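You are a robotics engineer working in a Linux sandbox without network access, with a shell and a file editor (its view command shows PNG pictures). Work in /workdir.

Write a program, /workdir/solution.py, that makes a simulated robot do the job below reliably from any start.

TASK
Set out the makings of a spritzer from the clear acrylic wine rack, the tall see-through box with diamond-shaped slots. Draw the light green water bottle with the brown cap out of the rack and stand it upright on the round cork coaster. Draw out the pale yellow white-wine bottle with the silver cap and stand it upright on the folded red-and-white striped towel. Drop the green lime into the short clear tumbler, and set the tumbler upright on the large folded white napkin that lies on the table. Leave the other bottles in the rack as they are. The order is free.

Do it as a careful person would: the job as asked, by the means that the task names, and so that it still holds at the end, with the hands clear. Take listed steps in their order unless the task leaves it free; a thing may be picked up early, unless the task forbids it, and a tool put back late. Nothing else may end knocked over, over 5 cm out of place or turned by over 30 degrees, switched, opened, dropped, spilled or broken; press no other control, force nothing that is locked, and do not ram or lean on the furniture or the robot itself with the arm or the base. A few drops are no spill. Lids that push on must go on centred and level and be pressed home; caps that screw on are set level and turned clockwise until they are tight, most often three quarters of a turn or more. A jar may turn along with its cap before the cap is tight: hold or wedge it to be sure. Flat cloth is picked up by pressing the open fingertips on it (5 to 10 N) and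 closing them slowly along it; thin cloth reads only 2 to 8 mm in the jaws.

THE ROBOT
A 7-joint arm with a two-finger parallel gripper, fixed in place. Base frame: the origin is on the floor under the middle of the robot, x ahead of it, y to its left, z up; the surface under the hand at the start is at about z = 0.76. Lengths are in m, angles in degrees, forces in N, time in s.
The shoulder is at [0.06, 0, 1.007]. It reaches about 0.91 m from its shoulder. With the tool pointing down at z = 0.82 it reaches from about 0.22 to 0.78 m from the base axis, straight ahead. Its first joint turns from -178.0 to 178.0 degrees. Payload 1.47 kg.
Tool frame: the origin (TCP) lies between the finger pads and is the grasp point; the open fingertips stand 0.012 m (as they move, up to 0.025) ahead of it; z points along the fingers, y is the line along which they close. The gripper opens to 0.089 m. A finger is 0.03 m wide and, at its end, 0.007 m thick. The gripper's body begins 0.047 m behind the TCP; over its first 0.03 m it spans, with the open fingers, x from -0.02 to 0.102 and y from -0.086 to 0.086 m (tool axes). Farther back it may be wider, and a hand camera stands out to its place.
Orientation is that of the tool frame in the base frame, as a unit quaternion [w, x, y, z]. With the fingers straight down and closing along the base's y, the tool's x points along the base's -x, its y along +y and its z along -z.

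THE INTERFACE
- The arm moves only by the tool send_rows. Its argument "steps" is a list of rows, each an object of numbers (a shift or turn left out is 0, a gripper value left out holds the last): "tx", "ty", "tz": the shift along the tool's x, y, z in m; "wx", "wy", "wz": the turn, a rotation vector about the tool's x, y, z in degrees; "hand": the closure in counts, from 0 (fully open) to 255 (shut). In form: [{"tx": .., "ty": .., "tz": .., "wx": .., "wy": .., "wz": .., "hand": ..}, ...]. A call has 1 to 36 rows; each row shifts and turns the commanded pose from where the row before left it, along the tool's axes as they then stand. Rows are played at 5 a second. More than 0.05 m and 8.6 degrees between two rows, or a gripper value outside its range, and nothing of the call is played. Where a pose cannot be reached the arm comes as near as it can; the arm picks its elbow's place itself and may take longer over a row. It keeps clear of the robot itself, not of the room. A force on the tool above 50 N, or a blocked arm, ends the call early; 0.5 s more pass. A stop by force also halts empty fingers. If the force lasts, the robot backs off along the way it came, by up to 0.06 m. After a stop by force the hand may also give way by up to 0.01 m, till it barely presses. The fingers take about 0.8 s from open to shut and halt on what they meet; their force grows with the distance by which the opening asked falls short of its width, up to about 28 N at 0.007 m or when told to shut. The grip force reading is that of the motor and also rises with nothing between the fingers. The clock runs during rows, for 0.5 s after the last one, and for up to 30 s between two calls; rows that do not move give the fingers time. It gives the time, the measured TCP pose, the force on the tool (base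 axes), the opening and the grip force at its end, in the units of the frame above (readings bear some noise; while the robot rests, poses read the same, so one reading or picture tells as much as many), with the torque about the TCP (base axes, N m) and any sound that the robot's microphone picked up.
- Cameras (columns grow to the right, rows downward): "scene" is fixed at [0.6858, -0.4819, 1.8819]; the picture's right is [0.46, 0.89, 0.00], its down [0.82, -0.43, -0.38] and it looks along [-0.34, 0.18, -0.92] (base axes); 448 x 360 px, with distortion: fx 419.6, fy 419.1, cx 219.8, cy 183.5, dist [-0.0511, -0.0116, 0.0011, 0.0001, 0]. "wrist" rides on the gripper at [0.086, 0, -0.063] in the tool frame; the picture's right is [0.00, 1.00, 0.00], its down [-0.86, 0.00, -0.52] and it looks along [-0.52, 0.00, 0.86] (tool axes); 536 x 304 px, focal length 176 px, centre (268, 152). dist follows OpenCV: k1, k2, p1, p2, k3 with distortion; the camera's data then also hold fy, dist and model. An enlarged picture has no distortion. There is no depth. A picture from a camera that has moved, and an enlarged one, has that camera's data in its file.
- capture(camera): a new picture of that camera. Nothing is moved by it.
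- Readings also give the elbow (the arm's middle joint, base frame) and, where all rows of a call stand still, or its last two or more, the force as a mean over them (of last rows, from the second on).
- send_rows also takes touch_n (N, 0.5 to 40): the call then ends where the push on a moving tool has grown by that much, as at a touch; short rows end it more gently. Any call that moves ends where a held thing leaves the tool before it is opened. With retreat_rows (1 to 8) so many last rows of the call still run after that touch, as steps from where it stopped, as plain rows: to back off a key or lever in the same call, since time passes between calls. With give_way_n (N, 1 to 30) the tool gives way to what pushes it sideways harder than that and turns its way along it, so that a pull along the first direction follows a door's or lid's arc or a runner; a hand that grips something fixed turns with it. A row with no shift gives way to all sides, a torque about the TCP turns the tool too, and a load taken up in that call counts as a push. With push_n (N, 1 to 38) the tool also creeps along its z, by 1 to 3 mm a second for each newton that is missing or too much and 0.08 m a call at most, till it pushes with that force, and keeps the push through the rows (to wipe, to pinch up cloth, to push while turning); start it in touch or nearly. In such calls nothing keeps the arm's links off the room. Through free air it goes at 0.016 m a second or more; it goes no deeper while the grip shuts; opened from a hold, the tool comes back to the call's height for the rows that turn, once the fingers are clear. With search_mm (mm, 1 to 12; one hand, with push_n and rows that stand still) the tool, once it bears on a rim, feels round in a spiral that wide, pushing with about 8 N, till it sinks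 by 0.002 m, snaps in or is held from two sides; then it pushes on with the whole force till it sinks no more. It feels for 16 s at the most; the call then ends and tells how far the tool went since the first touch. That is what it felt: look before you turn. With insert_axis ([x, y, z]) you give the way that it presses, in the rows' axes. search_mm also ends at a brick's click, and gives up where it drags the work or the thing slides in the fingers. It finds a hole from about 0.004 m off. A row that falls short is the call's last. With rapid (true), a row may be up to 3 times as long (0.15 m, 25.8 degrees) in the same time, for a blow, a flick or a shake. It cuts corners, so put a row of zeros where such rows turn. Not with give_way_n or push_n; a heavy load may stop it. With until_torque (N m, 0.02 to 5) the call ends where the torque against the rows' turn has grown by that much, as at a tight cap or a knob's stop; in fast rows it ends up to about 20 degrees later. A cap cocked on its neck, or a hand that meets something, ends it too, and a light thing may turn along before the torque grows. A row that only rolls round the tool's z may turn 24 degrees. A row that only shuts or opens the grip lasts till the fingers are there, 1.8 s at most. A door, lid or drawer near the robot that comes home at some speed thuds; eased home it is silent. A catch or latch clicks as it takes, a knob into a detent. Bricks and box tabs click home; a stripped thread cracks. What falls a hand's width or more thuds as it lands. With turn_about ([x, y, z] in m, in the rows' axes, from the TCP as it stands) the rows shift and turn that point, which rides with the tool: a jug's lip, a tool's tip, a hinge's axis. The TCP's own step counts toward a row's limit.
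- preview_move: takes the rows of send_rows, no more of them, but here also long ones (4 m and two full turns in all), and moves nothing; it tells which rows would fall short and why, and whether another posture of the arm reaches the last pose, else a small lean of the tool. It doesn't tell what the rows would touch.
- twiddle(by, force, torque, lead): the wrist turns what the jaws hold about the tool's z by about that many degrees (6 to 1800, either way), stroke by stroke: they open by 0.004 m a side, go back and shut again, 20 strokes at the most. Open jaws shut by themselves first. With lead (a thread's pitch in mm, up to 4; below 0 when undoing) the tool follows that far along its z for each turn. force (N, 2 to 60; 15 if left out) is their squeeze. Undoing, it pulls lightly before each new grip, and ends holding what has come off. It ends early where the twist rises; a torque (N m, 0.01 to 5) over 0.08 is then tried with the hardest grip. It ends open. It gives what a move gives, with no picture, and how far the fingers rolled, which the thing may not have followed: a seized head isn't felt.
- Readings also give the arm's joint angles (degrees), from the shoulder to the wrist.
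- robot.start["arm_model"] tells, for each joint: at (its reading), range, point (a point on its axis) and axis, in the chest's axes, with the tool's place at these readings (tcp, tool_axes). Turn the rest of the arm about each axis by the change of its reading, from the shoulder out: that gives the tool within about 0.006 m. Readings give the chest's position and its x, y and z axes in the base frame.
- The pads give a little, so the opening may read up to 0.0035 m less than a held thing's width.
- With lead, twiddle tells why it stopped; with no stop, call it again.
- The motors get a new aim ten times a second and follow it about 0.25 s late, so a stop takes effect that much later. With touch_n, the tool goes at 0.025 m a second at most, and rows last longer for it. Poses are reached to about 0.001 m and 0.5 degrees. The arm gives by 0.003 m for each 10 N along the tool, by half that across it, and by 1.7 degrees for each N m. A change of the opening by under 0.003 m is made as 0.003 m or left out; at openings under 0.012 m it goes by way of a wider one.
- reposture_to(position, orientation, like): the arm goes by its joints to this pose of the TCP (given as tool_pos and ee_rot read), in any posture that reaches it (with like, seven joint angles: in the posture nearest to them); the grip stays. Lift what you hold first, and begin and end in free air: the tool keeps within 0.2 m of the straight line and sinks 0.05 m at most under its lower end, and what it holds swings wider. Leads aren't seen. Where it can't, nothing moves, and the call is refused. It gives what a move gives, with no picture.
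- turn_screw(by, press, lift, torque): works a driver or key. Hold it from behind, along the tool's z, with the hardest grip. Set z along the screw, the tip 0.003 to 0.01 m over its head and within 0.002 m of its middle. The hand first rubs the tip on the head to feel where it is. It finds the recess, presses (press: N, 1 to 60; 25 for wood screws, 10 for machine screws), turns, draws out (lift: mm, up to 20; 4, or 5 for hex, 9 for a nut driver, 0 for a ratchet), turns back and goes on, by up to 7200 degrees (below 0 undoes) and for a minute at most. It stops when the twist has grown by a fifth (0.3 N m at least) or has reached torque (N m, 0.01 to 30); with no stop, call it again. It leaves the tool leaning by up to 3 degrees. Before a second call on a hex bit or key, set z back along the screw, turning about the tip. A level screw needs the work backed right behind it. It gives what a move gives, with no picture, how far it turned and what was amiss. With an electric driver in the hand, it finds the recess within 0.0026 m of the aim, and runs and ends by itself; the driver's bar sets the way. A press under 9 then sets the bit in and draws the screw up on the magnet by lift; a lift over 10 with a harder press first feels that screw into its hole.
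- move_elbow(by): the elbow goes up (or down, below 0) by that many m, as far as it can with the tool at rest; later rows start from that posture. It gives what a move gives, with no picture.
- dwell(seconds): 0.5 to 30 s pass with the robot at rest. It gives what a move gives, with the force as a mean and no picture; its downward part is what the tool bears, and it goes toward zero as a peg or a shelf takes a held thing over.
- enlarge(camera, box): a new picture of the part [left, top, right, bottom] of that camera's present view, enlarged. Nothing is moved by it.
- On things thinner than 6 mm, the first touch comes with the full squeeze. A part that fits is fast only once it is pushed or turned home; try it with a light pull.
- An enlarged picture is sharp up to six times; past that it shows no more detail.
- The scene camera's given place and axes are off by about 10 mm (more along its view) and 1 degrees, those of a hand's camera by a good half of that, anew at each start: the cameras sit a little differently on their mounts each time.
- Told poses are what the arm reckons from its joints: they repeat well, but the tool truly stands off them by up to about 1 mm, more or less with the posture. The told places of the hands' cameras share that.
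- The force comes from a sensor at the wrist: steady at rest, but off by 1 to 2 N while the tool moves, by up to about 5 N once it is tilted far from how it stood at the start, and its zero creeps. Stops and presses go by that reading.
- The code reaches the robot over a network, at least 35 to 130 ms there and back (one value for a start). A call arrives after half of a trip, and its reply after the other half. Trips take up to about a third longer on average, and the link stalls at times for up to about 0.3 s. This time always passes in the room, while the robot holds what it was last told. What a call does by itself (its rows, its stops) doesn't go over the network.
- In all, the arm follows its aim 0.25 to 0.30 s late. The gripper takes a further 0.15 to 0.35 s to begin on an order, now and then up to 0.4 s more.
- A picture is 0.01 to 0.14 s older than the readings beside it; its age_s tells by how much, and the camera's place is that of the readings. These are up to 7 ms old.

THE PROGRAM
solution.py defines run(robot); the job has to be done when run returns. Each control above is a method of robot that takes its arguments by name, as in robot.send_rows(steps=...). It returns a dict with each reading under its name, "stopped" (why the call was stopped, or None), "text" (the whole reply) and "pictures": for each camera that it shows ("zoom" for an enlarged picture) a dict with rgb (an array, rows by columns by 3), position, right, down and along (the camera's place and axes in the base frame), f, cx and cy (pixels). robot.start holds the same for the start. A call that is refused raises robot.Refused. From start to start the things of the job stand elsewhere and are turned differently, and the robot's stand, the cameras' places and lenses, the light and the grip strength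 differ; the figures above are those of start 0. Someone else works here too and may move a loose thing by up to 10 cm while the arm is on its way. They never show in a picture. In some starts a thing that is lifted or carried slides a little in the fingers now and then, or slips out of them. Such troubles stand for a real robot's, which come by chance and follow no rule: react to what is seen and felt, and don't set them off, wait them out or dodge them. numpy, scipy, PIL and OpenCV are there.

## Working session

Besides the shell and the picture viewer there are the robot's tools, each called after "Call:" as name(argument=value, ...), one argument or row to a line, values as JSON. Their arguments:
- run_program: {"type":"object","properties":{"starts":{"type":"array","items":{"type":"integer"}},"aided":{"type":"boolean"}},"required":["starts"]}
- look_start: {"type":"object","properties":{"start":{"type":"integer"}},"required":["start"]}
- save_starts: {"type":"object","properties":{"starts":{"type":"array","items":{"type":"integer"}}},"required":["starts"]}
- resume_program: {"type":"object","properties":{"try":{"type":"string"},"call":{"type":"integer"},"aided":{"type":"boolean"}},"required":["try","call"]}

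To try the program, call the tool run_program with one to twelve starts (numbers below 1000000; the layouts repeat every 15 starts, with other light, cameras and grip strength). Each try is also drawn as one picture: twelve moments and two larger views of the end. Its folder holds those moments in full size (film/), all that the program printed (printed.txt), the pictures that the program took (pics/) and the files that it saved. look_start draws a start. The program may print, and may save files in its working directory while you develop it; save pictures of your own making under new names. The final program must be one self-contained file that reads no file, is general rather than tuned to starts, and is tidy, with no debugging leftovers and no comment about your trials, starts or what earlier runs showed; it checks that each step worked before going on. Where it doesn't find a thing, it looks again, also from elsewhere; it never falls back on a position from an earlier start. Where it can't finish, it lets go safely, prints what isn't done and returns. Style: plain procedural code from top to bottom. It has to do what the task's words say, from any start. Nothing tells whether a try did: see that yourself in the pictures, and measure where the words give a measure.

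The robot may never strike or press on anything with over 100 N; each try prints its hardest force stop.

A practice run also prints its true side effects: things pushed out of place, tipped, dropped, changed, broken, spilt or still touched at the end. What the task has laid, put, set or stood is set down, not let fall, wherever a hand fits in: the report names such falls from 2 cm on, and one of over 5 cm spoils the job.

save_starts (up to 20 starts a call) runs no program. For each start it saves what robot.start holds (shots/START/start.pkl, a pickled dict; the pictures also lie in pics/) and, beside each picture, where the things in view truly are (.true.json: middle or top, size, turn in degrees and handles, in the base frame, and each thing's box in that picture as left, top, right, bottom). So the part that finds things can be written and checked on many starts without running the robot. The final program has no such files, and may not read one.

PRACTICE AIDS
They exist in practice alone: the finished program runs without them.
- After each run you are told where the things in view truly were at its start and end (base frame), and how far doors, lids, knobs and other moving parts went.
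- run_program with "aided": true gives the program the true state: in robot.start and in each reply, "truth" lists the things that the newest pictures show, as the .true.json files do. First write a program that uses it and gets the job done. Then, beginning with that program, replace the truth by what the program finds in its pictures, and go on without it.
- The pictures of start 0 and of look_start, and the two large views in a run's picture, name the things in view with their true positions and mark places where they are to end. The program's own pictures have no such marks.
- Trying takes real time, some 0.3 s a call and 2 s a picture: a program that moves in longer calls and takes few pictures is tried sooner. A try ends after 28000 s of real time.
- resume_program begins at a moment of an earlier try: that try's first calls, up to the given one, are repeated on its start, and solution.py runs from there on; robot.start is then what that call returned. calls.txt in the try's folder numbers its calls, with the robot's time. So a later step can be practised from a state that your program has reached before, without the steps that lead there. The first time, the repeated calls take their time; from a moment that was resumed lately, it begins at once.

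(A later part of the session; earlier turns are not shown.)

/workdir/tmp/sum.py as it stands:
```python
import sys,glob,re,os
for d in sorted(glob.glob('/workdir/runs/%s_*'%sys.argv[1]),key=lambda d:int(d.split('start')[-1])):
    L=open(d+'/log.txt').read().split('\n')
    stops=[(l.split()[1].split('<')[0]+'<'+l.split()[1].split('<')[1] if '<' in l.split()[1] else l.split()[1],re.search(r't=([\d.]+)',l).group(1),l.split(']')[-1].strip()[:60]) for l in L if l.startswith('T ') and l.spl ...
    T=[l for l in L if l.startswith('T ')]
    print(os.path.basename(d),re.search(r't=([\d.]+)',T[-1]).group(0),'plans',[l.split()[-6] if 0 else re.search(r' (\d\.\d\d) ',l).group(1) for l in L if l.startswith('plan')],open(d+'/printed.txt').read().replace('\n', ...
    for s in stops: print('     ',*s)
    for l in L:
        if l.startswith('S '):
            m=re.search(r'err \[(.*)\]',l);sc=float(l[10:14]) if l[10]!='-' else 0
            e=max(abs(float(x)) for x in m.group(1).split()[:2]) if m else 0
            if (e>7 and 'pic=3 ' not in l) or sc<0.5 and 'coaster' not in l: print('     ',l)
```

Call:
run_program(
  starts=[17,23,27,28,29,30,31,32,33,34],
  aided=true,
)

```text
start 17: the program ran to its end; ended at 228 s after 104 calls; force stops 0; side effects: none; picture: runs/023_start17/film.png
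truly, at the start (base frame, m): mineral water bottle middle [0.542, -0.654, 1.128], turned 45.0 degrees; coaster middle [0.377, -0.405, 0.763], turned -137.0 degrees; lime middle [0.58, -0.372, 0.783], turned -174.0 degrees; tumbler middle [0.387, -0.013, 0.806], turned 160.0 degrees; folded napkin middle [0.252, -0.235, 0.763], turned 138.0 degrees; white wine bottle middle [0.652, -0.547, 1.128], turned 45.0 degrees; folded tea towel middle [0.161, -0.589, 0.768], turned -135.0 degrees; screw cap middle [0.549, -0.445, 1.127], turned 45.0 degrees; bottle stopper middle [0.813, -0.297, 1.009], turned -147.0 degrees; record brush middle [0.7, -0.134, 0.771], turned -143.0 degrees; bottle opener middle [0.796, -0.336, 1.247], turned -60.0 degrees; screw cap middle [0.447, -0.559, 1.127], turned 45.0 degrees; screw cap middle [0.508, -0.512, 0.9], turned 45.0 degrees; foil capsule middle [0.453, -0.565, 0.979], turned 45.0 degrees
truly, at the end (base frame, m): mineral water bottle middle [0.374, -0.41, 0.906], turned 46.0 degrees; coaster middle [0.376, -0.405, 0.763], turned -137.0 degrees; lime middle [0.249, -0.238, 0.806], turned -147.0 degrees; tumbler middle [0.254, -0.235, 0.812], turned 135.0 degrees; folded napkin middle [0.252, -0.235, 0.763], turned 138.0 degrees; white wine bottle middle [0.161, -0.594, 0.923], turned 4.0 degrees; folded tea towel middle [0.161, -0.589, 0.766], turned -135.0 degrees; screw cap middle [0.374, -0.41, 1.04], turned 46.0 degrees; bottle opener middle [0.796, -0.336, 1.247], turned -60.0 degrees; foil capsule middle [0.452, -0.564, 0.979], turned 45.0 degrees; screw cap middle [0.508, -0.512, 0.9], turned 45.0 degrees

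start 23: the program ran to its end; ended at 239 s after 105 calls; force stops 0; side effects: none; picture: runs/023_start23/film.png
truly, at the start (base frame, m): mineral water bottle middle [0.613, -0.725, 1.128], turned 45.0 degrees; coaster middle [0.4, -0.69, 0.763], turned -93.0 degrees; lime middle [0.438, -0.273, 0.783], turned -24.0 degrees; tumbler middle [0.674, -0.118, 0.806], turned 116.0 degrees; folded napkin middle [0.296, -0.497, 0.763], turned -77.0 degrees; white wine bottle middle [0.722, -0.618, 1.128], turned 45.0 degrees; folded tea towel middle [0.231, -0.66, 0.772], turned -135.0 degrees; screw cap middle [0.62, -0.516, 1.127], turned 45.0 degrees; screw cap middle [0.518, -0.63, 1.127], turned 45.0 degrees; foil capsule middle [0.523, -0.635, 0.979], turned 45.0 degrees; screw cap middle [0.579, -0.582, 0.9], turned 45.0 degrees
truly, at the end (base frame, m): mineral water bottle middle [0.399, -0.695, 0.906], turned 85.0 degrees; coaster middle [0.401, -0.691, 0.763], turned -93.0 degrees; lime middle [0.293, -0.508, 0.802], turned -21.0 degrees; tumbler middle [0.295, -0.5, 0.812], turned 58.0 degrees; folded napkin middle [0.296, -0.497, 0.763], turned -77.0 degrees; white wine bottle middle [0.228, -0.664, 0.926], turned -18.0 degrees; folded tea towel middle [0.231, -0.66, 0.77], turned -135.0 degrees; screw cap middle [0.223, -0.669, 1.071], turned -18.0 degrees; screw cap middle [0.399, -0.695, 1.04], turned 85.0 degrees; foil capsule middle [0.523, -0.635, 0.979], turned 45.0 degrees; wine glass middle [0.318, -0.827, 0.862], turned -135.0 degrees; screw cap middle [0.578, -0.582, 0.9], turned 45.0 degrees; cocktail napkin middle [0.65, -0.765, 1.321], its own corners [[0.648, -0.692, 1.319], [0.646, -0.692, 1.32], [0.646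, -0.694, 1.32], [0.649, -0.694, 1.321]], 26% lying open; black-labelled wine bottle middle [0.612, -0.724, 0.979], turned 45.0 degrees; marble board middle [0.692, -0.724, 1.312], turned -133.0 degrees; acrylic wine rack middle [0.703, -0.706, 1.072], turned -135.0 degrees
truly, parts that move: power and volume knob turns from 0 (shut) to 240 (open) degrees: 0 at the start, 0 to 0 on the way, 0 at the end

start 27: the program ran to its end; ended at 246 s after 103 calls; force stops 0; side effects: none; picture: runs/023_start27/film.png
truly, at the start (base frame, m): mineral water bottle middle [0.507, -0.69, 1.128], turned 45.0 degrees; coaster middle [0.052, -0.539, 0.763], turned 153.0 degrees; lime middle [0.445, -0.308, 0.783], turned 95.0 degrees; tumbler middle [0.45, -0.064, 0.806], turned 40.0 degrees; folded napkin middle [0.198, -0.281, 0.763], turned -81.0 degrees; white wine bottle middle [0.616, -0.583, 1.128], turned 45.0 degrees; folded tea towel middle [0.126, -0.624, 0.772], turned -135.0 degrees
truly, at the end (base frame, m): mineral water bottle middle [0.043, -0.536, 0.906], turned 45.0 degrees; coaster middle [0.052, -0.538, 0.763], turned 153.0 degrees; lime middle [0.2, -0.282, 0.802], turned 101.0 degrees; tumbler middle [0.197, -0.282, 0.812], turned -20.0 degrees; folded napkin middle [0.198, -0.281, 0.763], turned -81.0 degrees; white wine bottle middle [0.14, -0.645, 0.925], turned -16.0 degrees; folded tea towel middle [0.125, -0.624, 0.769], turned -135.0 degrees; bottle opener middle [0.76, -0.371, 1.247], turned -60.0 degrees; foil capsule middle [0.417, -0.6, 0.979], turned 45.0 degrees; screw cap middle [0.472, -0.547, 0.9], turned 45.0 degrees

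start 28: the program ran to its end; ended at 221 s after 100 calls; force stops 0; side effects: none; picture: runs/023_start28/film.png
truly, at the start (base frame, m): mineral water bottle middle [0.613, -0.654, 1.128], turned 45.0 degrees; coaster middle [0.455, -0.52, 0.763], turned 35.0 degrees; lime middle [0.755, -0.251, 0.783], turned -53.0 degrees; tumbler middle [0.515, -0.005, 0.806], turned -140.0 degrees; folded napkin middle [0.385, -0.24, 0.763], turned 22.0 degrees; white wine bottle middle [0.722, -0.547, 1.128], turned 45.0 degrees; folded tea towel middle [0.232, -0.589, 0.768], turned -135.0 degrees; screw cap middle [0.518, -0.559, 1.127], turned 45.0 degrees; foil capsule middle [0.523, -0.565, 0.979], turned 45.0 degrees; screw cap middle [0.62, -0.445, 1.127], turned 45.0 degrees; screw cap middle [0.579, -0.512, 0.9], turned 45.0 degrees
truly, at the end (base frame, m): mineral water bottle middle [0.453, -0.515, 0.906], turned -36.0 degrees; coaster middle [0.455, -0.521, 0.763], turned 35.0 degrees; lime middle [0.38, -0.239, 0.805], turned -35.0 degrees; tumbler middle [0.386, -0.24, 0.812], turned -139.0 degrees; folded napkin middle [0.385, -0.24, 0.763], turned 22.0 degrees; white wine bottle middle [0.23, -0.595, 0.923], turned 5.0 degrees; folded tea towel middle [0.231, -0.589, 0.766], turned -135.0 degrees; bottle opener middle [0.866, -0.336, 1.247], turned -60.0 degrees; screw cap middle [0.453, -0.515, 1.04], turned -36.0 degrees

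start 29: the program ran to its end; ended at 226 s after 101 calls; force stops 0; side effects: none; picture: runs/023_start29/film.png
truly, at the start (base frame, m): mineral water bottle middle [0.613, -0.583, 1.128], turned 45.0 degrees; coaster middle [0.184, -0.376, 0.763], turned -47.0 degrees; lime middle [0.629, -0.076, 0.783], turned 157.0 degrees; tumbler middle [0.519, -0.027, 0.806], turned 121.0 degrees; folded napkin middle [0.331, -0.283, 0.763], turned 133.0 degrees; white wine bottle middle [0.722, -0.477, 1.128], turned 45.0 degrees; folded tea towel middle [0.232, -0.518, 0.768], turned -135.0 degrees; screw cap middle [0.62, -0.374, 1.127], turned 45.0 degrees; screw cap middle [0.518, -0.489, 1.127], turned 45.0 degrees; foil capsule middle [0.523, -0.494, 0.979], turned 45.0 degrees; screw cap middle [0.579, -0.441, 0.9], turned 45.0 degrees; acrylic wine rack middle [0.703, -0.565, 1.072], turned -135.0 degrees
truly, at the end (base frame, m): mineral water bottle middle [0.188, -0.376, 0.906], turned 46.0 degrees; coaster middle [0.184, -0.377, 0.763], turned -47.0 degrees; lime middle [0.335, -0.293, 0.803], turned 149.0 degrees; tumbler middle [0.339, -0.286, 0.812], turned 121.0 degrees; folded napkin middle [0.331, -0.283, 0.763], turned 133.0 degrees; white wine bottle middle [0.227, -0.526, 0.923], turned 25.0 degrees; folded tea towel middle [0.232, -0.518, 0.766], turned -135.0 degrees; screw cap middle [0.188, -0.376, 1.04], turned 46.0 degrees; screw cap middle [0.227, -0.526, 1.068], turned 25.0 degrees

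start 30: the program ran to its end; ended at 228 s after 102 calls; force stops 0; side effects: none; picture: runs/023_start30/film.png
truly, at the start (base frame, m): mineral water bottle middle [0.613, -0.654, 1.128], turned 45.0 degrees; coaster middle [0.484, -0.302, 0.763], turned 50.0 degrees; lime middle [0.646, -0.335, 0.783], turned 84.0 degrees; tumbler middle [0.546, -0.106, 0.806], turned 64.0 degrees; folded napkin middle [0.247, -0.342, 0.763], turned 165.0 degrees; white wine bottle middle [0.722, -0.548, 1.128], turned 45.0 degrees; folded tea towel middle [0.231, -0.589, 0.768], turned -135.0 degrees
truly, at the end (base frame, m): mineral water bottle middle [0.481, -0.306, 0.906], turned 46.0 degrees; coaster middle [0.485, -0.302, 0.763], turned 50.0 degrees; lime middle [0.253, -0.346, 0.803], turned 90.0 degrees; tumbler middle [0.249, -0.342, 0.812], turned 64.0 degrees; folded napkin middle [0.247, -0.342, 0.763], turned 165.0 degrees; white wine bottle middle [0.232, -0.581, 0.923], turned 5.0 degrees; folded tea towel middle [0.232, -0.589, 0.766], turned -135.0 degrees; screw cap middle [0.481, -0.306, 1.04], turned 46.0 degrees; foil capsule middle [0.523, -0.565, 0.979], turned 45.0 degrees; screw cap middle [0.578, -0.512, 0.9], turned 45.0 degrees

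start 31: the program ran to its end; ended at 246 s after 102 calls; force stops 0; side effects: none; picture: runs/023_start31/film.png
truly, at the start (base frame, m): mineral water bottle middle [0.613, -0.725, 1.128], turned 45.0 degrees; coaster middle [0.199, -0.44, 0.763], turned -27.0 degrees; lime middle [0.722, -0.319, 0.783], turned -72.0 degrees; tumbler middle [0.634, -0.423, 0.806], turned 25.0 degrees; folded napkin middle [0.401, -0.271, 0.763], turned 160.0 degrees; white wine bottle middle [0.722, -0.618, 1.128], turned 45.0 degrees; folded tea towel middle [0.232, -0.659, 0.768], turned -135.0 degrees; screw cap middle [0.62, -0.516, 1.127], turned 45.0 degrees; screw cap middle [0.518, -0.63, 1.127], turned 45.0 degrees; foil capsule middle [0.523, -0.635, 0.979], turned 45.0 degrees; screw cap middle [0.579, -0.582, 0.9], turned 45.0 degrees
truly, at the end (base frame, m): mineral water bottle middle [0.197, -0.446, 0.906], turned 46.0 degrees; coaster middle [0.199, -0.44, 0.763], turned -27.0 degrees; lime middle [0.403, -0.265, 0.806], turned -94.0 degrees; tumbler middle [0.402, -0.27, 0.812], turned 25.0 degrees; folded napkin middle [0.401, -0.271, 0.763], turned 160.0 degrees; white wine bottle middle [0.233, -0.656, 0.923], turned -12.0 degrees; folded tea towel middle [0.231, -0.66, 0.766], turned -135.0 degrees; screw cap middle [0.197, -0.446, 1.04], turned 46.0 degrees

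start 32: the program ran to its end; ended at 225 s after 100 calls; force stops 0; side effects: none; picture: runs/023_start32/film.png
truly, at the start (base frame, m): mineral water bottle middle [0.542, -0.654, 1.128], turned 45.0 degrees; coaster middle [0.377, -0.405, 0.763], turned -137.0 degrees; lime middle [0.58, -0.372, 0.783], turned -174.0 degrees; tumbler middle [0.387, -0.013, 0.806], turned 160.0 degrees; folded napkin middle [0.252, -0.235, 0.763], turned 138.0 degrees; white wine bottle middle [0.652, -0.547, 1.128], turned 45.0 degrees; folded tea towel middle [0.161, -0.589, 0.768], turned -135.0 degrees
truly, at the end (base frame, m): mineral water bottle middle [0.38, -0.404, 0.906], turned 47.0 degrees; coaster middle [0.376, -0.404, 0.763], turned -137.0 degrees; lime middle [0.248, -0.239, 0.806], turned -154.0 degrees; tumbler middle [0.251, -0.234, 0.812], turned -103.0 degrees; folded napkin middle [0.252, -0.235, 0.763], turned 138.0 degrees; white wine bottle middle [0.155, -0.592, 0.923], turned -2.0 degrees; folded tea towel middle [0.161, -0.589, 0.766], turned -135.0 degrees; screw cap middle [0.38, -0.404, 1.04], turned 47.0 degrees; bottle opener middle [0.796, -0.336, 1.247], turned -60.0 degrees; foil capsule middle [0.452, -0.564, 0.979], turned 45.0 degrees; screw cap middle [0.508, -0.512, 0.9], turned 45.0 degrees

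start 33: the program ran to its end; ended at 238 s after 103 calls; force stops 0; side effects: none; picture: runs/023_start33/film.png
truly, at the start (base frame, m): mineral water bottle middle [0.613, -0.654, 1.128], turned 45.0 degrees; coaster middle [0.4, -0.489, 0.763], turned 38.0 degrees; lime middle [0.68, -0.206, 0.783], turned -91.0 degrees; tumbler middle [0.573, -0.105, 0.806], turned -96.0 degrees; folded napkin middle [0.439, -0.25, 0.763], turned -113.0 degrees; white wine bottle middle [0.722, -0.547, 1.128], turned 45.0 degrees; folded tea towel middle [0.232, -0.589, 0.768], turned -135.0 degrees; screw cap middle [0.518, -0.559, 1.127], turned 45.0 degrees; foil capsule middle [0.523, -0.565, 0.979], turned 45.0 degrees; screw cap middle [0.62, -0.445, 1.127], turned 45.0 degrees; screw cap middle [0.579, -0.512, 0.9], turned 45.0 degrees; wine glass middle [0.318, -0.757, 0.862], turned -135.0 degrees
truly, at the end (base frame, m): mineral water bottle middle [0.399, -0.494, 0.906], turned 47.0 degrees; coaster middle [0.399, -0.489, 0.763], turned 38.0 degrees; lime middle [0.438, -0.248, 0.802], turned -90.0 degrees; tumbler middle [0.439, -0.25, 0.812], turned -96.0 degrees; folded napkin middle [0.439, -0.25, 0.763], turned -113.0 degrees; white wine bottle middle [0.232, -0.591, 0.923], turned 5.0 degrees; folded tea towel middle [0.231, -0.589, 0.766], turned -135.0 degrees; screw cap middle [0.399, -0.494, 1.04], turned 47.0 degrees; bottle opener middle [0.866, -0.336, 1.247], turned -60.0 degrees; foil capsule middle [0.523, -0.564, 0.979], turned 45.0 degrees; screw cap middle [0.578, -0.512, 0.9], turned 45.0 degrees

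start 34: the program ran to its end; ended at 236 s after 100 calls; force stops 0; side effects: none; picture: runs/023_start34/film.png
truly, at the start (base frame, m): mineral water bottle middle [0.683, -0.654, 1.128], turned 45.0 degrees; coaster middle [0.239, -0.348, 0.763], turned -73.0 degrees; lime middle [0.723, -0.303, 0.783], turned 99.0 degrees; tumbler middle [0.735, -0.119, 0.806], turned 137.0 degrees; folded napkin middle [0.545, -0.375, 0.763], turned -85.0 degrees; white wine bottle middle [0.793, -0.547, 1.128], turned 45.0 degrees; folded tea towel middle [0.302, -0.589, 0.768], turned -135.0 degrees; screw cap middle [0.589, -0.559, 1.127], turned 45.0 degrees; foil capsule middle [0.594, -0.565, 0.979], turned 45.0 degrees; wine glass middle [0.389, -0.757, 0.862], turned -135.0 degrees
truly, at the end (base frame, m): mineral water bottle middle [0.242, -0.348, 0.906], turned 45.0 degrees; coaster middle [0.24, -0.347, 0.763], turned -73.0 degrees; lime middle [0.548, -0.37, 0.805], turned 90.0 degrees; tumbler middle [0.545, -0.375, 0.812], turned 137.0 degrees; folded napkin middle [0.545, -0.375, 0.763], turned -85.0 degrees; white wine bottle middle [0.305, -0.592, 0.923], turned 13.0 degrees; folded tea towel middle [0.302, -0.588, 0.766], turned -135.0 degrees; screw cap middle [0.242, -0.348, 1.04], turned 45.0 degrees
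```

```bash
cd /workdir; python tmp/sum.py 022 | cut -c1-170
```

```text
(no output)
```

```bash
cd /workdir; ls runs | grep -c ^022; ls -d runs/022* 2>/dev/null; python tmp/sum.py 023 | cut -c1-170; grep -h "^scene" runs/023*/log.txt; for d in runs/023*; do grep -c "pic=" $d/log.txt; done | xargs
```

```text
0
023_start17 t=225.8 plans ['0.86', '0.70', '0.60', '0.66'] 
      S napkin  0.36 n=3 pic=3 [ 0.621 -0.248  0.76 ] err [271. 251.   0.]
      S napkin  0.35 n=3 pic=3 [ 0.621 -0.249  0.76 ] err [272. 250.   0.]
      S tumbler 0.49 n=3 pic=3 [ 0.388 -0.013  0.76 ] err [1. 1. 0.]
      S napkin  0.35 n=3 pic=4 [ 0.621 -0.249  0.76 ] err [272. 250.   0.]
      S napkin  0.29 n=1 pic=10 [ 0.254 -0.237  0.76 ] err [ 3. -0.  0.]
      S napkin  0.43 n=1 pic=12 [ 0.251 -0.234  0.76 ] err [-1. -0.  0.]
      S coaster 0.28 n=1 pic=24 [ 0.375 -0.415  0.76 ] err [ 5. -9.  0.]
      S tumbler 0.40 n=3 pic=30 [ 0.255 -0.235  0.767] err [1. 0. 1.]
      S napkin  0.26 n=3 pic=30 [ 0.243 -0.224  0.76 ] err [-14.   2.   0.]
023_start23 t=239.2 plans ['0.85', '0.83', '0.59', '0.58'] 
      S white-w 0.84 n=1 pic=18 [ 0.222 -0.669  1.079] err [-0. -8. -1.]
      S white-w 0.18 n=3 pic=25 [ 0.226 -0.654  1.079] err [-8.  6. -1.]
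      S water b 0.38 n=3 pic=26 [ 0.395 -0.691  1.05 ] err [-5.  0. -0.]
023_start27 t=243.1 plans ['0.95', '0.65', '0.59', '0.48'] 
023_start28 t=221.0 plans ['0.88', '0.42', '0.59', '0.59'] 
      S coaster 0.02 n=1 pic=22 [ 0.449 -0.514  0.76 ] err [-9.  1.  0.]
023_start29 t=225.6 plans ['0.89', '1.00', '0.61', '0.70'] 
      S water b 0.00 n=3 pic=27 [ 0.13  -0.367  1.05 ] err [-48. -35.  -0.]
023_start30 t=227.7 plans ['1.00', '0.49', '0.62', '0.70'] 
023_start31 t=246.3 plans ['0.88', '0.51', '0.60', '0.47'] 
023_start32 t=224.7 plans ['0.82', '0.70', '0.61', '0.64'] 
      S towel   0.66 n=1 pic=17 [ 0.156 -0.595  0.76 ] err [ 0. -8.  0.]
023_start33 t=237.4 plans ['1.00', '1.00', '0.61', '0.75'] 
      S coaster 0.00 n=0 pic=23 [ 0.4   -0.477  0.76 ] err [-8.  9.  0.]
023_start34 t=236.0 plans ['0.94', '0.85', '0.59', '0.36'] 
      S towel   0.44 n=1 pic=17 [ 0.3   -0.595  0.76 ] err [ 3. -6.  0.]
scene [np.float32(0.93), np.float32(0.81)] [[0.005, -0.002, 0.0], [0.005, -0.0, 0.0]]
scene [np.float32(0.92), np.float32(0.79), np.float32(0.91)] [[0.009, -0.007, 0.0], [0.011, -0.008, 0.0], [0.008, -0.008, 0.0]]
scene [np.float32(0.93), np.float32(0.86), np.float32(0.72)] [[0.006, 0.017, 0.0], [0.004, 0.022, 0.0], [0.005, 0.017, 0.0]]
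scene [np.float32(0.93), np.float32(0.75), np.float32(0.93)] [[0.021, 0.02, 0.0], [0.027, 0.017, 0.0], [0.021, 0.015, 0.0]]
scene [np.float32(0.93), np.float32(0.83), np.float32(0.92)] [[0.009, -0.0, 0.0], [0.013, -0.003, 0.0], [0.012, -0.001, 0.0]]
scene [np.float32(0.93), np.float32(0.92), np.float32(0.94)] [[0.01, 0.006, 0.0], [0.009, 0.003, 0.0], [0.006, 0.003, 0.0]]
scene [np.float32(0.93), np.float32(0.71), np.float32(0.93)] [[-0.001, -0.009, 0.0], [0.008, -0.011, 0.0], [0.003, -0.007, 0.0]]
scene [np.float32(0.93), np.float32(0.46), np.float32(0.93)] [[0.0, -0.007, 0.0], [-0.003, -0.009, 0.0]]
scene [np.float32(0.88), np.float32(0.89), np.float32(0.93)] [[0.007, 0.012, 0.0], [0.008, 0.008, 0.0], [0.008, 0.01, 0.0]]
scene [np.float32(0.91), np.float32(0.9), np.float32(0.91)] [[0.002, 0.009, 0.0], [0.008, 0.005, 0.0], [0.007, 0.011, 0.0]]
43 38 37 37 39 38 36 37 37 37
```

Call:
run_program(
  starts=[35,36,37,38,39,40,41,42,43,44,45,46],
  aided=true,
)

```text
start 35: the program ran to its end; ended at 263 s after 121 calls; force stops 0; side effects: none; picture: runs/024_start35/film.png
truly, at the start (base frame, m): mineral water bottle middle [0.507, -0.689, 1.128], turned 45.0 degrees; coaster middle [0.383, -0.54, 0.763], turned 172.0 degrees; lime middle [0.506, -0.316, 0.783], turned 59.0 degrees; tumbler middle [0.606, -0.054, 0.806], turned 75.0 degrees; folded napkin middle [0.207, -0.322, 0.763], turned 60.0 degrees; white wine bottle middle [0.616, -0.583, 1.128], turned 45.0 degrees; folded tea towel middle [0.126, -0.624, 0.768], turned -135.0 degrees; screw cap middle [0.412, -0.595, 1.127], turned 45.0 degrees; foil capsule middle [0.417, -0.6, 0.979], turned 45.0 degrees; wine glass middle [0.212, -0.792, 0.862], turned -135.0 degrees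; screw cap middle [0.473, -0.547, 0.9], turned 45.0 degrees; screw cap middle [0.514, -0.48, 1.127], turned 45.0 degrees
truly, at the end (base frame, m): mineral water bottle middle [0.371, -0.53, 0.906], turned 64.0 degrees; coaster middle [0.385, -0.541, 0.763], turned 172.0 degrees; lime middle [0.215, -0.326, 0.802], turned 73.0 degrees; tumbler middle [0.207, -0.322, 0.812], turned 147.0 degrees; folded napkin middle [0.207, -0.322, 0.763], turned 60.0 degrees; white wine bottle middle [0.125, -0.626, 0.923], turned -21.0 degrees; folded tea towel middle [0.126, -0.624, 0.766], turned -135.0 degrees; screw cap middle [0.37, -0.53, 1.04], turned 64.0 degrees
Setback: the tumbler slipped out of the jaws.

start 36: the program ran to its end; ended at 220 s after 98 calls; force stops 0; side effects: none; picture: runs/024_start36/film.png
truly, at the start (base frame, m): mineral water bottle middle [0.683, -0.654, 1.128], turned 45.0 degrees; coaster middle [0.504, -0.535, 0.763], turned -160.0 degrees; lime middle [0.746, -0.227, 0.783], turned -80.0 degrees; tumbler middle [0.565, -0.091, 0.806], turned -84.0 degrees; folded napkin middle [0.389, -0.211, 0.763], turned 2.0 degrees; white wine bottle middle [0.793, -0.547, 1.128], turned 45.0 degrees; folded tea towel middle [0.302, -0.589, 0.768], turned -135.0 degrees; screw cap middle [0.589, -0.559, 1.127], turned 45.0 degrees; foil capsule middle [0.594, -0.565, 0.979], turned 45.0 degrees; screw cap middle [0.691, -0.445, 1.127], turned 45.0 degrees; screw cap middle [0.649, -0.512, 0.9], turned 45.0 degrees
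truly, at the end (base frame, m): mineral water bottle middle [0.506, -0.539, 0.906], turned 126.0 degrees; coaster middle [0.505, -0.534, 0.763], turned -160.0 degrees; lime middle [0.392, -0.21, 0.802], turned -75.0 degrees; tumbler middle [0.39, -0.212, 0.812], turned -64.0 degrees; folded napkin middle [0.389, -0.211, 0.763], turned 2.0 degrees; white wine bottle middle [0.3, -0.59, 0.923], turned 3.0 degrees; folded tea towel middle [0.302, -0.589, 0.766], turned -135.0 degrees; screw cap middle [0.506, -0.539, 1.04], turned 126.0 degrees

start 37: the program ran to its end; ended at 241 s after 111 calls; force stops 0; side effects: none; picture: runs/024_start37/film.png
truly, at the start (base frame, m): mineral water bottle middle [0.648, -0.69, 1.128], turned 45.0 degrees; coaster middle [0.418, -0.593, 0.763], turned 55.0 degrees; lime middle [0.638, -0.208, 0.783], turned 104.0 degrees; tumbler middle [0.634, -0.058, 0.806], turned 24.0 degrees; folded napkin middle [0.332, -0.338, 0.763], turned -118.0 degrees; white wine bottle middle [0.758, -0.583, 1.128], turned 45.0 degrees; folded tea towel middle [0.267, -0.624, 0.768], turned -135.0 degrees
truly, at the end (base frame, m): mineral water bottle middle [0.418, -0.599, 0.906], turned 68.0 degrees; coaster middle [0.417, -0.593, 0.763], turned 55.0 degrees; lime middle [0.339, -0.339, 0.803], turned 85.0 degrees; tumbler middle [0.335, -0.338, 0.812], turned 63.0 degrees; folded napkin middle [0.332, -0.338, 0.763], turned -118.0 degrees; white wine bottle middle [0.272, -0.627, 0.923], turned -23.0 degrees; folded tea towel middle [0.266, -0.624, 0.766], turned -135.0 degrees
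Setback: the tumbler slipped out of the jaws.

start 38: the program ran to its end; ended at 46 s after 21 calls; force stops 0; side effects: none; picture: runs/024_start38/film.png
truly, at the start (base frame, m): mineral water bottle middle [0.613, -0.725, 1.128], turned 45.0 degrees; coaster middle [0.4, -0.69, 0.763], turned -93.0 degrees; lime middle [0.438, -0.273, 0.783], turned -24.0 degrees; tumbler middle [0.674, -0.118, 0.806], turned 116.0 degrees; folded napkin middle [0.296, -0.497, 0.763], turned -77.0 degrees; white wine bottle middle [0.722, -0.618, 1.128], turned 45.0 degrees; folded tea towel middle [0.231, -0.66, 0.772], turned -135.0 degrees; screw cap middle [0.62, -0.516, 1.127], turned 45.0 degrees
truly, at the end (base frame, m): mineral water bottle middle [0.613, -0.725, 1.128], turned 45.0 degrees; coaster middle [0.4, -0.69, 0.763], turned -93.0 degrees; lime middle [0.438, -0.273, 0.783], turned -24.0 degrees; tumbler middle [0.674, -0.118, 0.806], turned 116.0 degrees; folded napkin middle [0.296, -0.497, 0.763], turned -77.0 degrees; white wine bottle middle [0.722, -0.618, 1.128], turned 45.0 degrees; folded tea towel middle [0.231, -0.66, 0.772], turned -135.0 degrees; screw cap middle [0.518, -0.63, 1.127], turned 45.0 degrees; foil capsule middle [0.523, -0.635, 0.979], turned 45.0 degrees; screw cap middle [0.62, -0.516, 1.127], turned 45.0 degrees; screw cap middle [0.579, -0.582, 0.9], turned 45.0 degrees; wine glass middle [0.318, -0.827, 0.862], turned -135.0 degrees; black-labelled wine bottle middle [0.612, -0.724, 0.979], turned 45.0 degrees; acrylic wine rack middle [0.703, -0.707, 1.072], turned -135.0 degrees
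Given up: the bottles' caps can't be measured.
Not done: the tumbler is not at the napkin.
Not done: the lime is not at the tumbler.
Not done: the white-wine bottle is not at the towel.
Not done: the water bottle is not at the coaster.

start 39: the program ran to its end; ended at 241 s after 108 calls; force stops 0; side effects: none; picture: runs/024_start39/film.png
truly, at the start (base frame, m): mineral water bottle middle [0.648, -0.619, 1.128], turned 45.0 degrees; coaster middle [0.241, -0.415, 0.763], turned -11.0 degrees; lime middle [0.656, -0.283, 0.783], turned -2.0 degrees; tumbler middle [0.688, -0.046, 0.806], turned 14.0 degrees; folded napkin middle [0.402, -0.172, 0.763], turned 95.0 degrees; white wine bottle middle [0.758, -0.512, 1.128], turned 45.0 degrees; folded tea towel middle [0.267, -0.554, 0.771], turned -135.0 degrees; screw cap middle [0.553, -0.524, 1.127], turned 45.0 degrees; screw cap middle [0.655, -0.41, 1.127], turned 45.0 degrees; foil capsule middle [0.559, -0.529, 0.979], turned 45.0 degrees; screw cap middle [0.614, -0.476, 0.9], turned 45.0 degrees
truly, at the end (base frame, m): mineral water bottle middle [0.232, -0.415, 0.906], turned 48.0 degrees; coaster middle [0.242, -0.414, 0.763], turned -12.0 degrees; lime middle [0.405, -0.181, 0.802], turned 27.0 degrees; tumbler middle [0.402, -0.174, 0.812], turned 40.0 degrees; folded napkin middle [0.402, -0.172, 0.763], turned 95.0 degrees; white wine bottle middle [0.272, -0.564, 0.925], turned 2.0 degrees; folded tea towel middle [0.267, -0.553, 0.769], turned -135.0 degrees

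start 40: the program ran to its end; ended at 236 s after 103 calls; force stops 0; side effects: none; picture: runs/024_start40/film.png
truly, at the start (base frame, m): mineral water bottle middle [0.896, 0.07, 1.128], turned 90.0 degrees; coaster middle [0.727, -0.058, 0.763], turned -33.0 degrees; lime middle [0.518, 0.528, 0.783], turned 171.0 degrees; tumbler middle [0.617, 0.276, 0.806], turned 36.0 degrees; folded napkin middle [0.4, 0.12, 0.763], turned -42.0 degrees; white wine bottle middle [0.898, 0.223, 1.128], turned 90.0 degrees; folded tea towel middle [0.58, -0.153, 0.768], turned -90.0 degrees; screw cap middle [0.762, 0.07, 1.127], turned 90.0 degrees; foil capsule middle [0.769, 0.07, 0.979], turned 90.0 degrees; screw cap middle [0.753, 0.223, 1.127], turned 90.0 degrees
truly, at the end (base frame, m): mineral water bottle middle [0.73, -0.064, 0.906], turned 111.0 degrees; coaster middle [0.726, -0.058, 0.763], turned -33.0 degrees; lime middle [0.4, 0.124, 0.802], turned 168.0 degrees; tumbler middle [0.402, 0.119, 0.812], turned -23.0 degrees; folded napkin middle [0.4, 0.12, 0.763], turned -42.0 degrees; white wine bottle middle [0.542, -0.154, 0.923], turned 101.0 degrees; folded tea towel middle [0.58, -0.153, 0.766], turned -90.0 degrees

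start 41: the program ran to its end; ended at 226 s after 101 calls; force stops 0; side effects: none; picture: runs/024_start41/film.png
truly, at the start (base frame, m): mineral water bottle middle [0.507, -0.689, 1.128], turned 45.0 degrees; coaster middle [0.207, -0.484, 0.763], turned 137.0 degrees; lime middle [0.624, -0.302, 0.783], turned 101.0 degrees; tumbler middle [0.375, -0.13, 0.806], turned 5.0 degrees; folded napkin middle [0.451, -0.359, 0.763], turned -88.0 degrees; white wine bottle middle [0.616, -0.583, 1.128], turned 45.0 degrees; folded tea towel middle [0.126, -0.624, 0.768], turned -135.0 degrees; screw cap middle [0.514, -0.48, 1.127], turned 45.0 degrees; screw cap middle [0.412, -0.595, 1.127], turned 45.0 degrees; foil capsule middle [0.417, -0.6, 0.979], turned 45.0 degrees; screw cap middle [0.473, -0.547, 0.9], turned 45.0 degrees; bottle opener middle [0.76, -0.371, 1.247], turned -60.0 degrees; acrylic wine rack middle [0.597, -0.671, 1.072], turned -135.0 degrees
truly, at the end (base frame, m): mineral water bottle middle [0.206, -0.489, 0.906], turned 47.0 degrees; coaster middle [0.207, -0.484, 0.763], turned 137.0 degrees; lime middle [0.451, -0.356, 0.806], turned 103.0 degrees; tumbler middle [0.452, -0.361, 0.812], turned 5.0 degrees; folded napkin middle [0.451, -0.359, 0.763], turned -88.0 degrees; white wine bottle middle [0.125, -0.617, 0.923], turned -13.0 degrees; folded tea towel middle [0.125, -0.624, 0.766], turned -135.0 degrees; screw cap middle [0.206, -0.489, 1.04], turned 47.0 degrees; foil capsule middle [0.417, -0.6, 0.979], turned 45.0 degrees; bottle opener middle [0.76, -0.371, 1.247], turned -60.0 degrees; screw cap middle [0.472, -0.547, 0.9], turned 45.0 degrees; screw cap middle [0.125, -0.617, 1.068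], turned -13.0 degrees; acrylic wine rack middle [0.596, -0.671, 1.072], turned -135.0 degrees; marble board middle [0.586, -0.689, 1.312], turned -133.0 degrees

start 42: the program ran to its end; ended at 242 s after 103 calls; force stops 0; side effects: none; picture: runs/024_start42/film.png
truly, at the start (base frame, m): mineral water bottle middle [0.507, -0.689, 1.128], turned 45.0 degrees; coaster middle [0.052, -0.539, 0.763], turned 153.0 degrees; lime middle [0.446, -0.308, 0.783], turned 95.0 degrees; tumbler middle [0.45, -0.064, 0.806], turned 40.0 degrees; folded napkin middle [0.198, -0.281, 0.763], turned -81.0 degrees; white wine bottle middle [0.616, -0.583, 1.128], turned 45.0 degrees; folded tea towel middle [0.126, -0.624, 0.772], turned -135.0 degrees; screw cap middle [0.514, -0.48, 1.127], turned 45.0 degrees; screw cap middle [0.412, -0.595, 1.127], turned 45.0 degrees; foil capsule middle [0.417, -0.6, 0.979], turned 45.0 degrees; screw cap middle [0.473, -0.547, 0.9], turned 45.0 degrees
truly, at the end (base frame, m): mineral water bottle middle [0.038, -0.535, 0.906], turned 46.0 degrees; coaster middle [0.052, -0.538, 0.763], turned 153.0 degrees; lime middle [0.2, -0.284, 0.802], turned 88.0 degrees; tumbler middle [0.198, -0.281, 0.812], turned -20.0 degrees; folded napkin middle [0.198, -0.281, 0.763], turned -81.0 degrees; white wine bottle middle [0.139, -0.641, 0.925], turned -19.0 degrees; folded tea towel middle [0.125, -0.624, 0.769], turned -135.0 degrees; bottle opener middle [0.76, -0.371, 1.247], turned -60.0 degrees; wooden block sign middle [0.891, -0.212, 1.265], turned -131.0 degrees

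start 43: the program ran to its end; ended at 245 s after 102 calls; force stops 0; side effects: none; picture: runs/024_start43/film.png
truly, at the start (base frame, m): mineral water bottle middle [0.613, -0.654, 1.128], turned 45.0 degrees; coaster middle [0.455, -0.52, 0.763], turned 35.0 degrees; lime middle [0.755, -0.251, 0.783], turned -53.0 degrees; tumbler middle [0.515, -0.005, 0.806], turned -140.0 degrees; folded napkin middle [0.385, -0.24, 0.763], turned 22.0 degrees; white wine bottle middle [0.722, -0.547, 1.128], turned 45.0 degrees; folded tea towel middle [0.232, -0.589, 0.768], turned -135.0 degrees
truly, at the end (base frame, m): mineral water bottle middle [0.447, -0.521, 0.906], turned 145.0 degrees; coaster middle [0.457, -0.519, 0.763], turned 35.0 degrees; lime middle [0.379, -0.238, 0.806], turned -12.0 degrees; tumbler middle [0.385, -0.239, 0.812], turned -135.0 degrees; folded napkin middle [0.385, -0.24, 0.763], turned 22.0 degrees; white wine bottle middle [0.231, -0.592, 0.923], turned 4.0 degrees; folded tea towel middle [0.231, -0.588, 0.766], turned -135.0 degrees; screw cap middle [0.447, -0.521, 1.04], turned 145.0 degrees; bottle opener middle [0.866, -0.336, 1.247], turned -60.0 degrees
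truly, parts that move: power and volume knob turns from 0 (shut) to 240 (open) degrees: 0 at the start, 0 to 0 on the way, 0 at the end

start 44: the program ran to its end; ended at 222 s after 99 calls; force stops 0; side effects: none; picture: runs/024_start44/film.png
truly, at the start (base frame, m): mineral water bottle middle [0.613, -0.583, 1.128], turned 45.0 degrees; coaster middle [0.184, -0.376, 0.763], turned -47.0 degrees; lime middle [0.629, -0.076, 0.783], turned 157.0 degrees; tumbler middle [0.519, -0.027, 0.806], turned 121.0 degrees; folded napkin middle [0.331, -0.283, 0.763], turned 133.0 degrees; white wine bottle middle [0.722, -0.477, 1.128], turned 45.0 degrees; folded tea towel middle [0.232, -0.518, 0.768], turned -135.0 degrees; screw cap middle [0.62, -0.374, 1.127], turned 45.0 degrees; screw cap middle [0.518, -0.489, 1.127], turned 45.0 degrees; foil capsule middle [0.523, -0.494, 0.979], turned 45.0 degrees
truly, at the end (base frame, m): mineral water bottle middle [0.183, -0.381, 0.906], turned 46.0 degrees; coaster middle [0.183, -0.377, 0.763], turned -47.0 degrees; lime middle [0.341, -0.281, 0.802], turned 144.0 degrees; tumbler middle [0.336, -0.287, 0.812], turned 120.0 degrees; folded napkin middle [0.331, -0.283, 0.763], turned 133.0 degrees; white wine bottle middle [0.226, -0.53, 0.923], turned 25.0 degrees; folded tea towel middle [0.232, -0.518, 0.766], turned -135.0 degrees; screw cap middle [0.183, -0.381, 1.04], turned 46.0 degrees; foil capsule middle [0.523, -0.494, 0.979], turned 45.0 degrees; screw cap middle [0.578, -0.441, 0.9], turned 45.0 degrees; screw cap middle [0.226, -0.53, 1.068], turned 25.0 degrees

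start 45: the program ran to its end; ended at 235 s after 101 calls; force stops 0; side effects: none; picture: runs/024_start45/film.png
truly, at the start (base frame, m): mineral water bottle middle [0.613, -0.654, 1.128], turned 45.0 degrees; coaster middle [0.484, -0.302, 0.763], turned 50.0 degrees; lime middle [0.646, -0.335, 0.783], turned 84.0 degrees; tumbler middle [0.546, -0.106, 0.806], turned 64.0 degrees; folded napkin middle [0.248, -0.342, 0.763], turned 165.0 degrees; white wine bottle middle [0.722, -0.547, 1.128], turned 45.0 degrees; folded tea towel middle [0.232, -0.589, 0.768], turned -135.0 degrees; screw cap middle [0.518, -0.559, 1.127], turned 45.0 degrees; wine glass middle [0.318, -0.757, 0.862], turned -135.0 degrees
truly, at the end (base frame, m): mineral water bottle middle [0.482, -0.307, 0.906], turned 45.0 degrees; coaster middle [0.484, -0.302, 0.763], turned 50.0 degrees; lime middle [0.247, -0.345, 0.802], turned 101.0 degrees; tumbler middle [0.25, -0.342, 0.812], turned 65.0 degrees; folded napkin middle [0.248, -0.342, 0.763], turned 165.0 degrees; white wine bottle middle [0.232, -0.591, 0.923], turned 6.0 degrees; folded tea towel middle [0.231, -0.589, 0.766], turned -135.0 degrees; screw cap middle [0.482, -0.307, 1.04], turned 45.0 degrees; foil capsule middle [0.523, -0.564, 0.979], turned 45.0 degrees; screw cap middle [0.578, -0.512, 0.9], turned 45.0 degrees; screw cap middle [0.232, -0.591, 1.068], turned 6.0 degrees

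start 46: the program ran to its end; ended at 238 s after 107 calls; force stops 0; side effects: none; picture: runs/024_start46/film.png
truly, at the start (base frame, m): mineral water bottle middle [0.613, -0.725, 1.128], turned 45.0 degrees; coaster middle [0.199, -0.44, 0.763], turned -27.0 degrees; lime middle [0.722, -0.319, 0.783], turned -72.0 degrees; tumbler middle [0.634, -0.423, 0.806], turned 25.0 degrees; folded napkin middle [0.401, -0.271, 0.763], turned 160.0 degrees; white wine bottle middle [0.722, -0.618, 1.128], turned 45.0 degrees; folded tea towel middle [0.232, -0.659, 0.768], turned -135.0 degrees; screw cap middle [0.518, -0.63, 1.127], turned 45.0 degrees; foil capsule middle [0.523, -0.635, 0.979], turned 45.0 degrees; screw cap middle [0.62, -0.516, 1.127], turned 45.0 degrees; screw cap middle [0.579, -0.582, 0.9], turned 45.0 degrees
truly, at the end (base frame, m): mineral water bottle middle [0.199, -0.446, 0.906], turned 45.0 degrees; coaster middle [0.2, -0.439, 0.763], turned -27.0 degrees; lime middle [0.393, -0.271, 0.803], turned -61.0 degrees; tumbler middle [0.402, -0.27, 0.812], turned 1.0 degrees; folded napkin middle [0.401, -0.271, 0.763], turned 160.0 degrees; white wine bottle middle [0.234, -0.661, 0.923], turned -18.0 degrees; folded tea towel middle [0.231, -0.66, 0.766], turned -135.0 degrees; screw cap middle [0.199, -0.446, 1.04], turned 45.0 degrees; foil capsule middle [0.523, -0.635, 0.979], turned 45.0 degrees
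```

```bash
cd /workdir; R=$(ls runs | tail -1 | cut -c1-3); python tmp/sum.py $R | cut -c1-170
```

```text
024_start35 t=262.8 plans ['0.81', '0.91', '0.89', '1.00', '0.61', '0.52'] Setback: the tumbler slipped out of the jaws. 
      run_path<carry_along 78.3 stopped in row 7: the held thing left the tool; the commande
024_start36 t=220.4 plans ['0.98', '0.95', '0.57', '0.57'] 
024_start37 t=240.8 plans ['0.94', '0.92', '1.00', '0.63', '0.33'] Setback: the tumbler slipped out of the jaws. 
      run_path<carry_along 54.3 stopped in row 6: the held thing left the tool; the commande
024_start38 t=46.0 plans [] Given up: the bottles' caps can't be measured. Not done: the tumbler is not at the napkin. Not done: the lime is not at the tumbler. Not done:
      S white-w 0.59 n=2 pic=6 [ 0.58  -0.475  1.116] err [-48.   3. -10.]
      S white-w 0.34 n=2 pic=8 [ 0.578 -0.48   1.135] err [-46.  -2.   9.]
      S white-w 0.50 n=2 pic=10 [ 0.566 -0.465  1.118] err [-66.   0.  -8.]
024_start39 t=240.7 plans ['0.98', '0.98', '0.98', '0.63', '0.89'] 
024_start40 t=235.7 plans ['0.95', '0.63', '0.61', '0.76'] 
      S white-w 0.38 n=1 pic=18 [ 0.56  -0.154  1.079] err [18. -0.  2.]
      S white-w 0.24 n=1 pic=19 [ 0.587 -0.15   1.079] err [45.  3.  2.]
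      S white-w 0.47 n=2 pic=20 [ 0.542 -0.154  1.072] err [ 0. -0. -5.]
      S white-w 0.48 n=3 pic=27 [ 0.542 -0.158  1.072] err [ 0. -4. -5.]
024_start41 t=226.3 plans ['0.66', '0.29', '0.57', '0.54'] 
024_start42 t=239.8 plans ['0.95', '0.81', '0.54', '0.84'] 
      S towel   0.32 n=1 pic=17 [ 0.13  -0.626  0.76 ] err [4. 1. 0.]
      S coaster 0.55 n=0 pic=24 [ 0.045 -0.532  0.76 ] err [-9. -1.  0.]
      S coaster 0.53 n=0 pic=28 [ 0.046 -0.533  0.76 ] err [-8. -0.  0.]
024_start43 t=244.5 plans ['0.86', '0.49', '0.59', '0.85'] 
024_start44 t=222.1 plans ['0.88', '0.98', '0.59', '0.60'] 
      S tumbler 0.42 n=3 pic=26 [ 0.337 -0.289  0.767] err [ 2. -1.  1.]
024_start45 t=234.4 plans ['1.00', '0.49', '0.64', '0.55'] 
024_start46 t=237.7 plans ['0.94', '0.98', '0.65', '0.61', '0.27'] 
      S tumbler 0.74 n=1 pic=8 [ 0.586 -0.387  0.76 ] err [16.  2.  0.]
```

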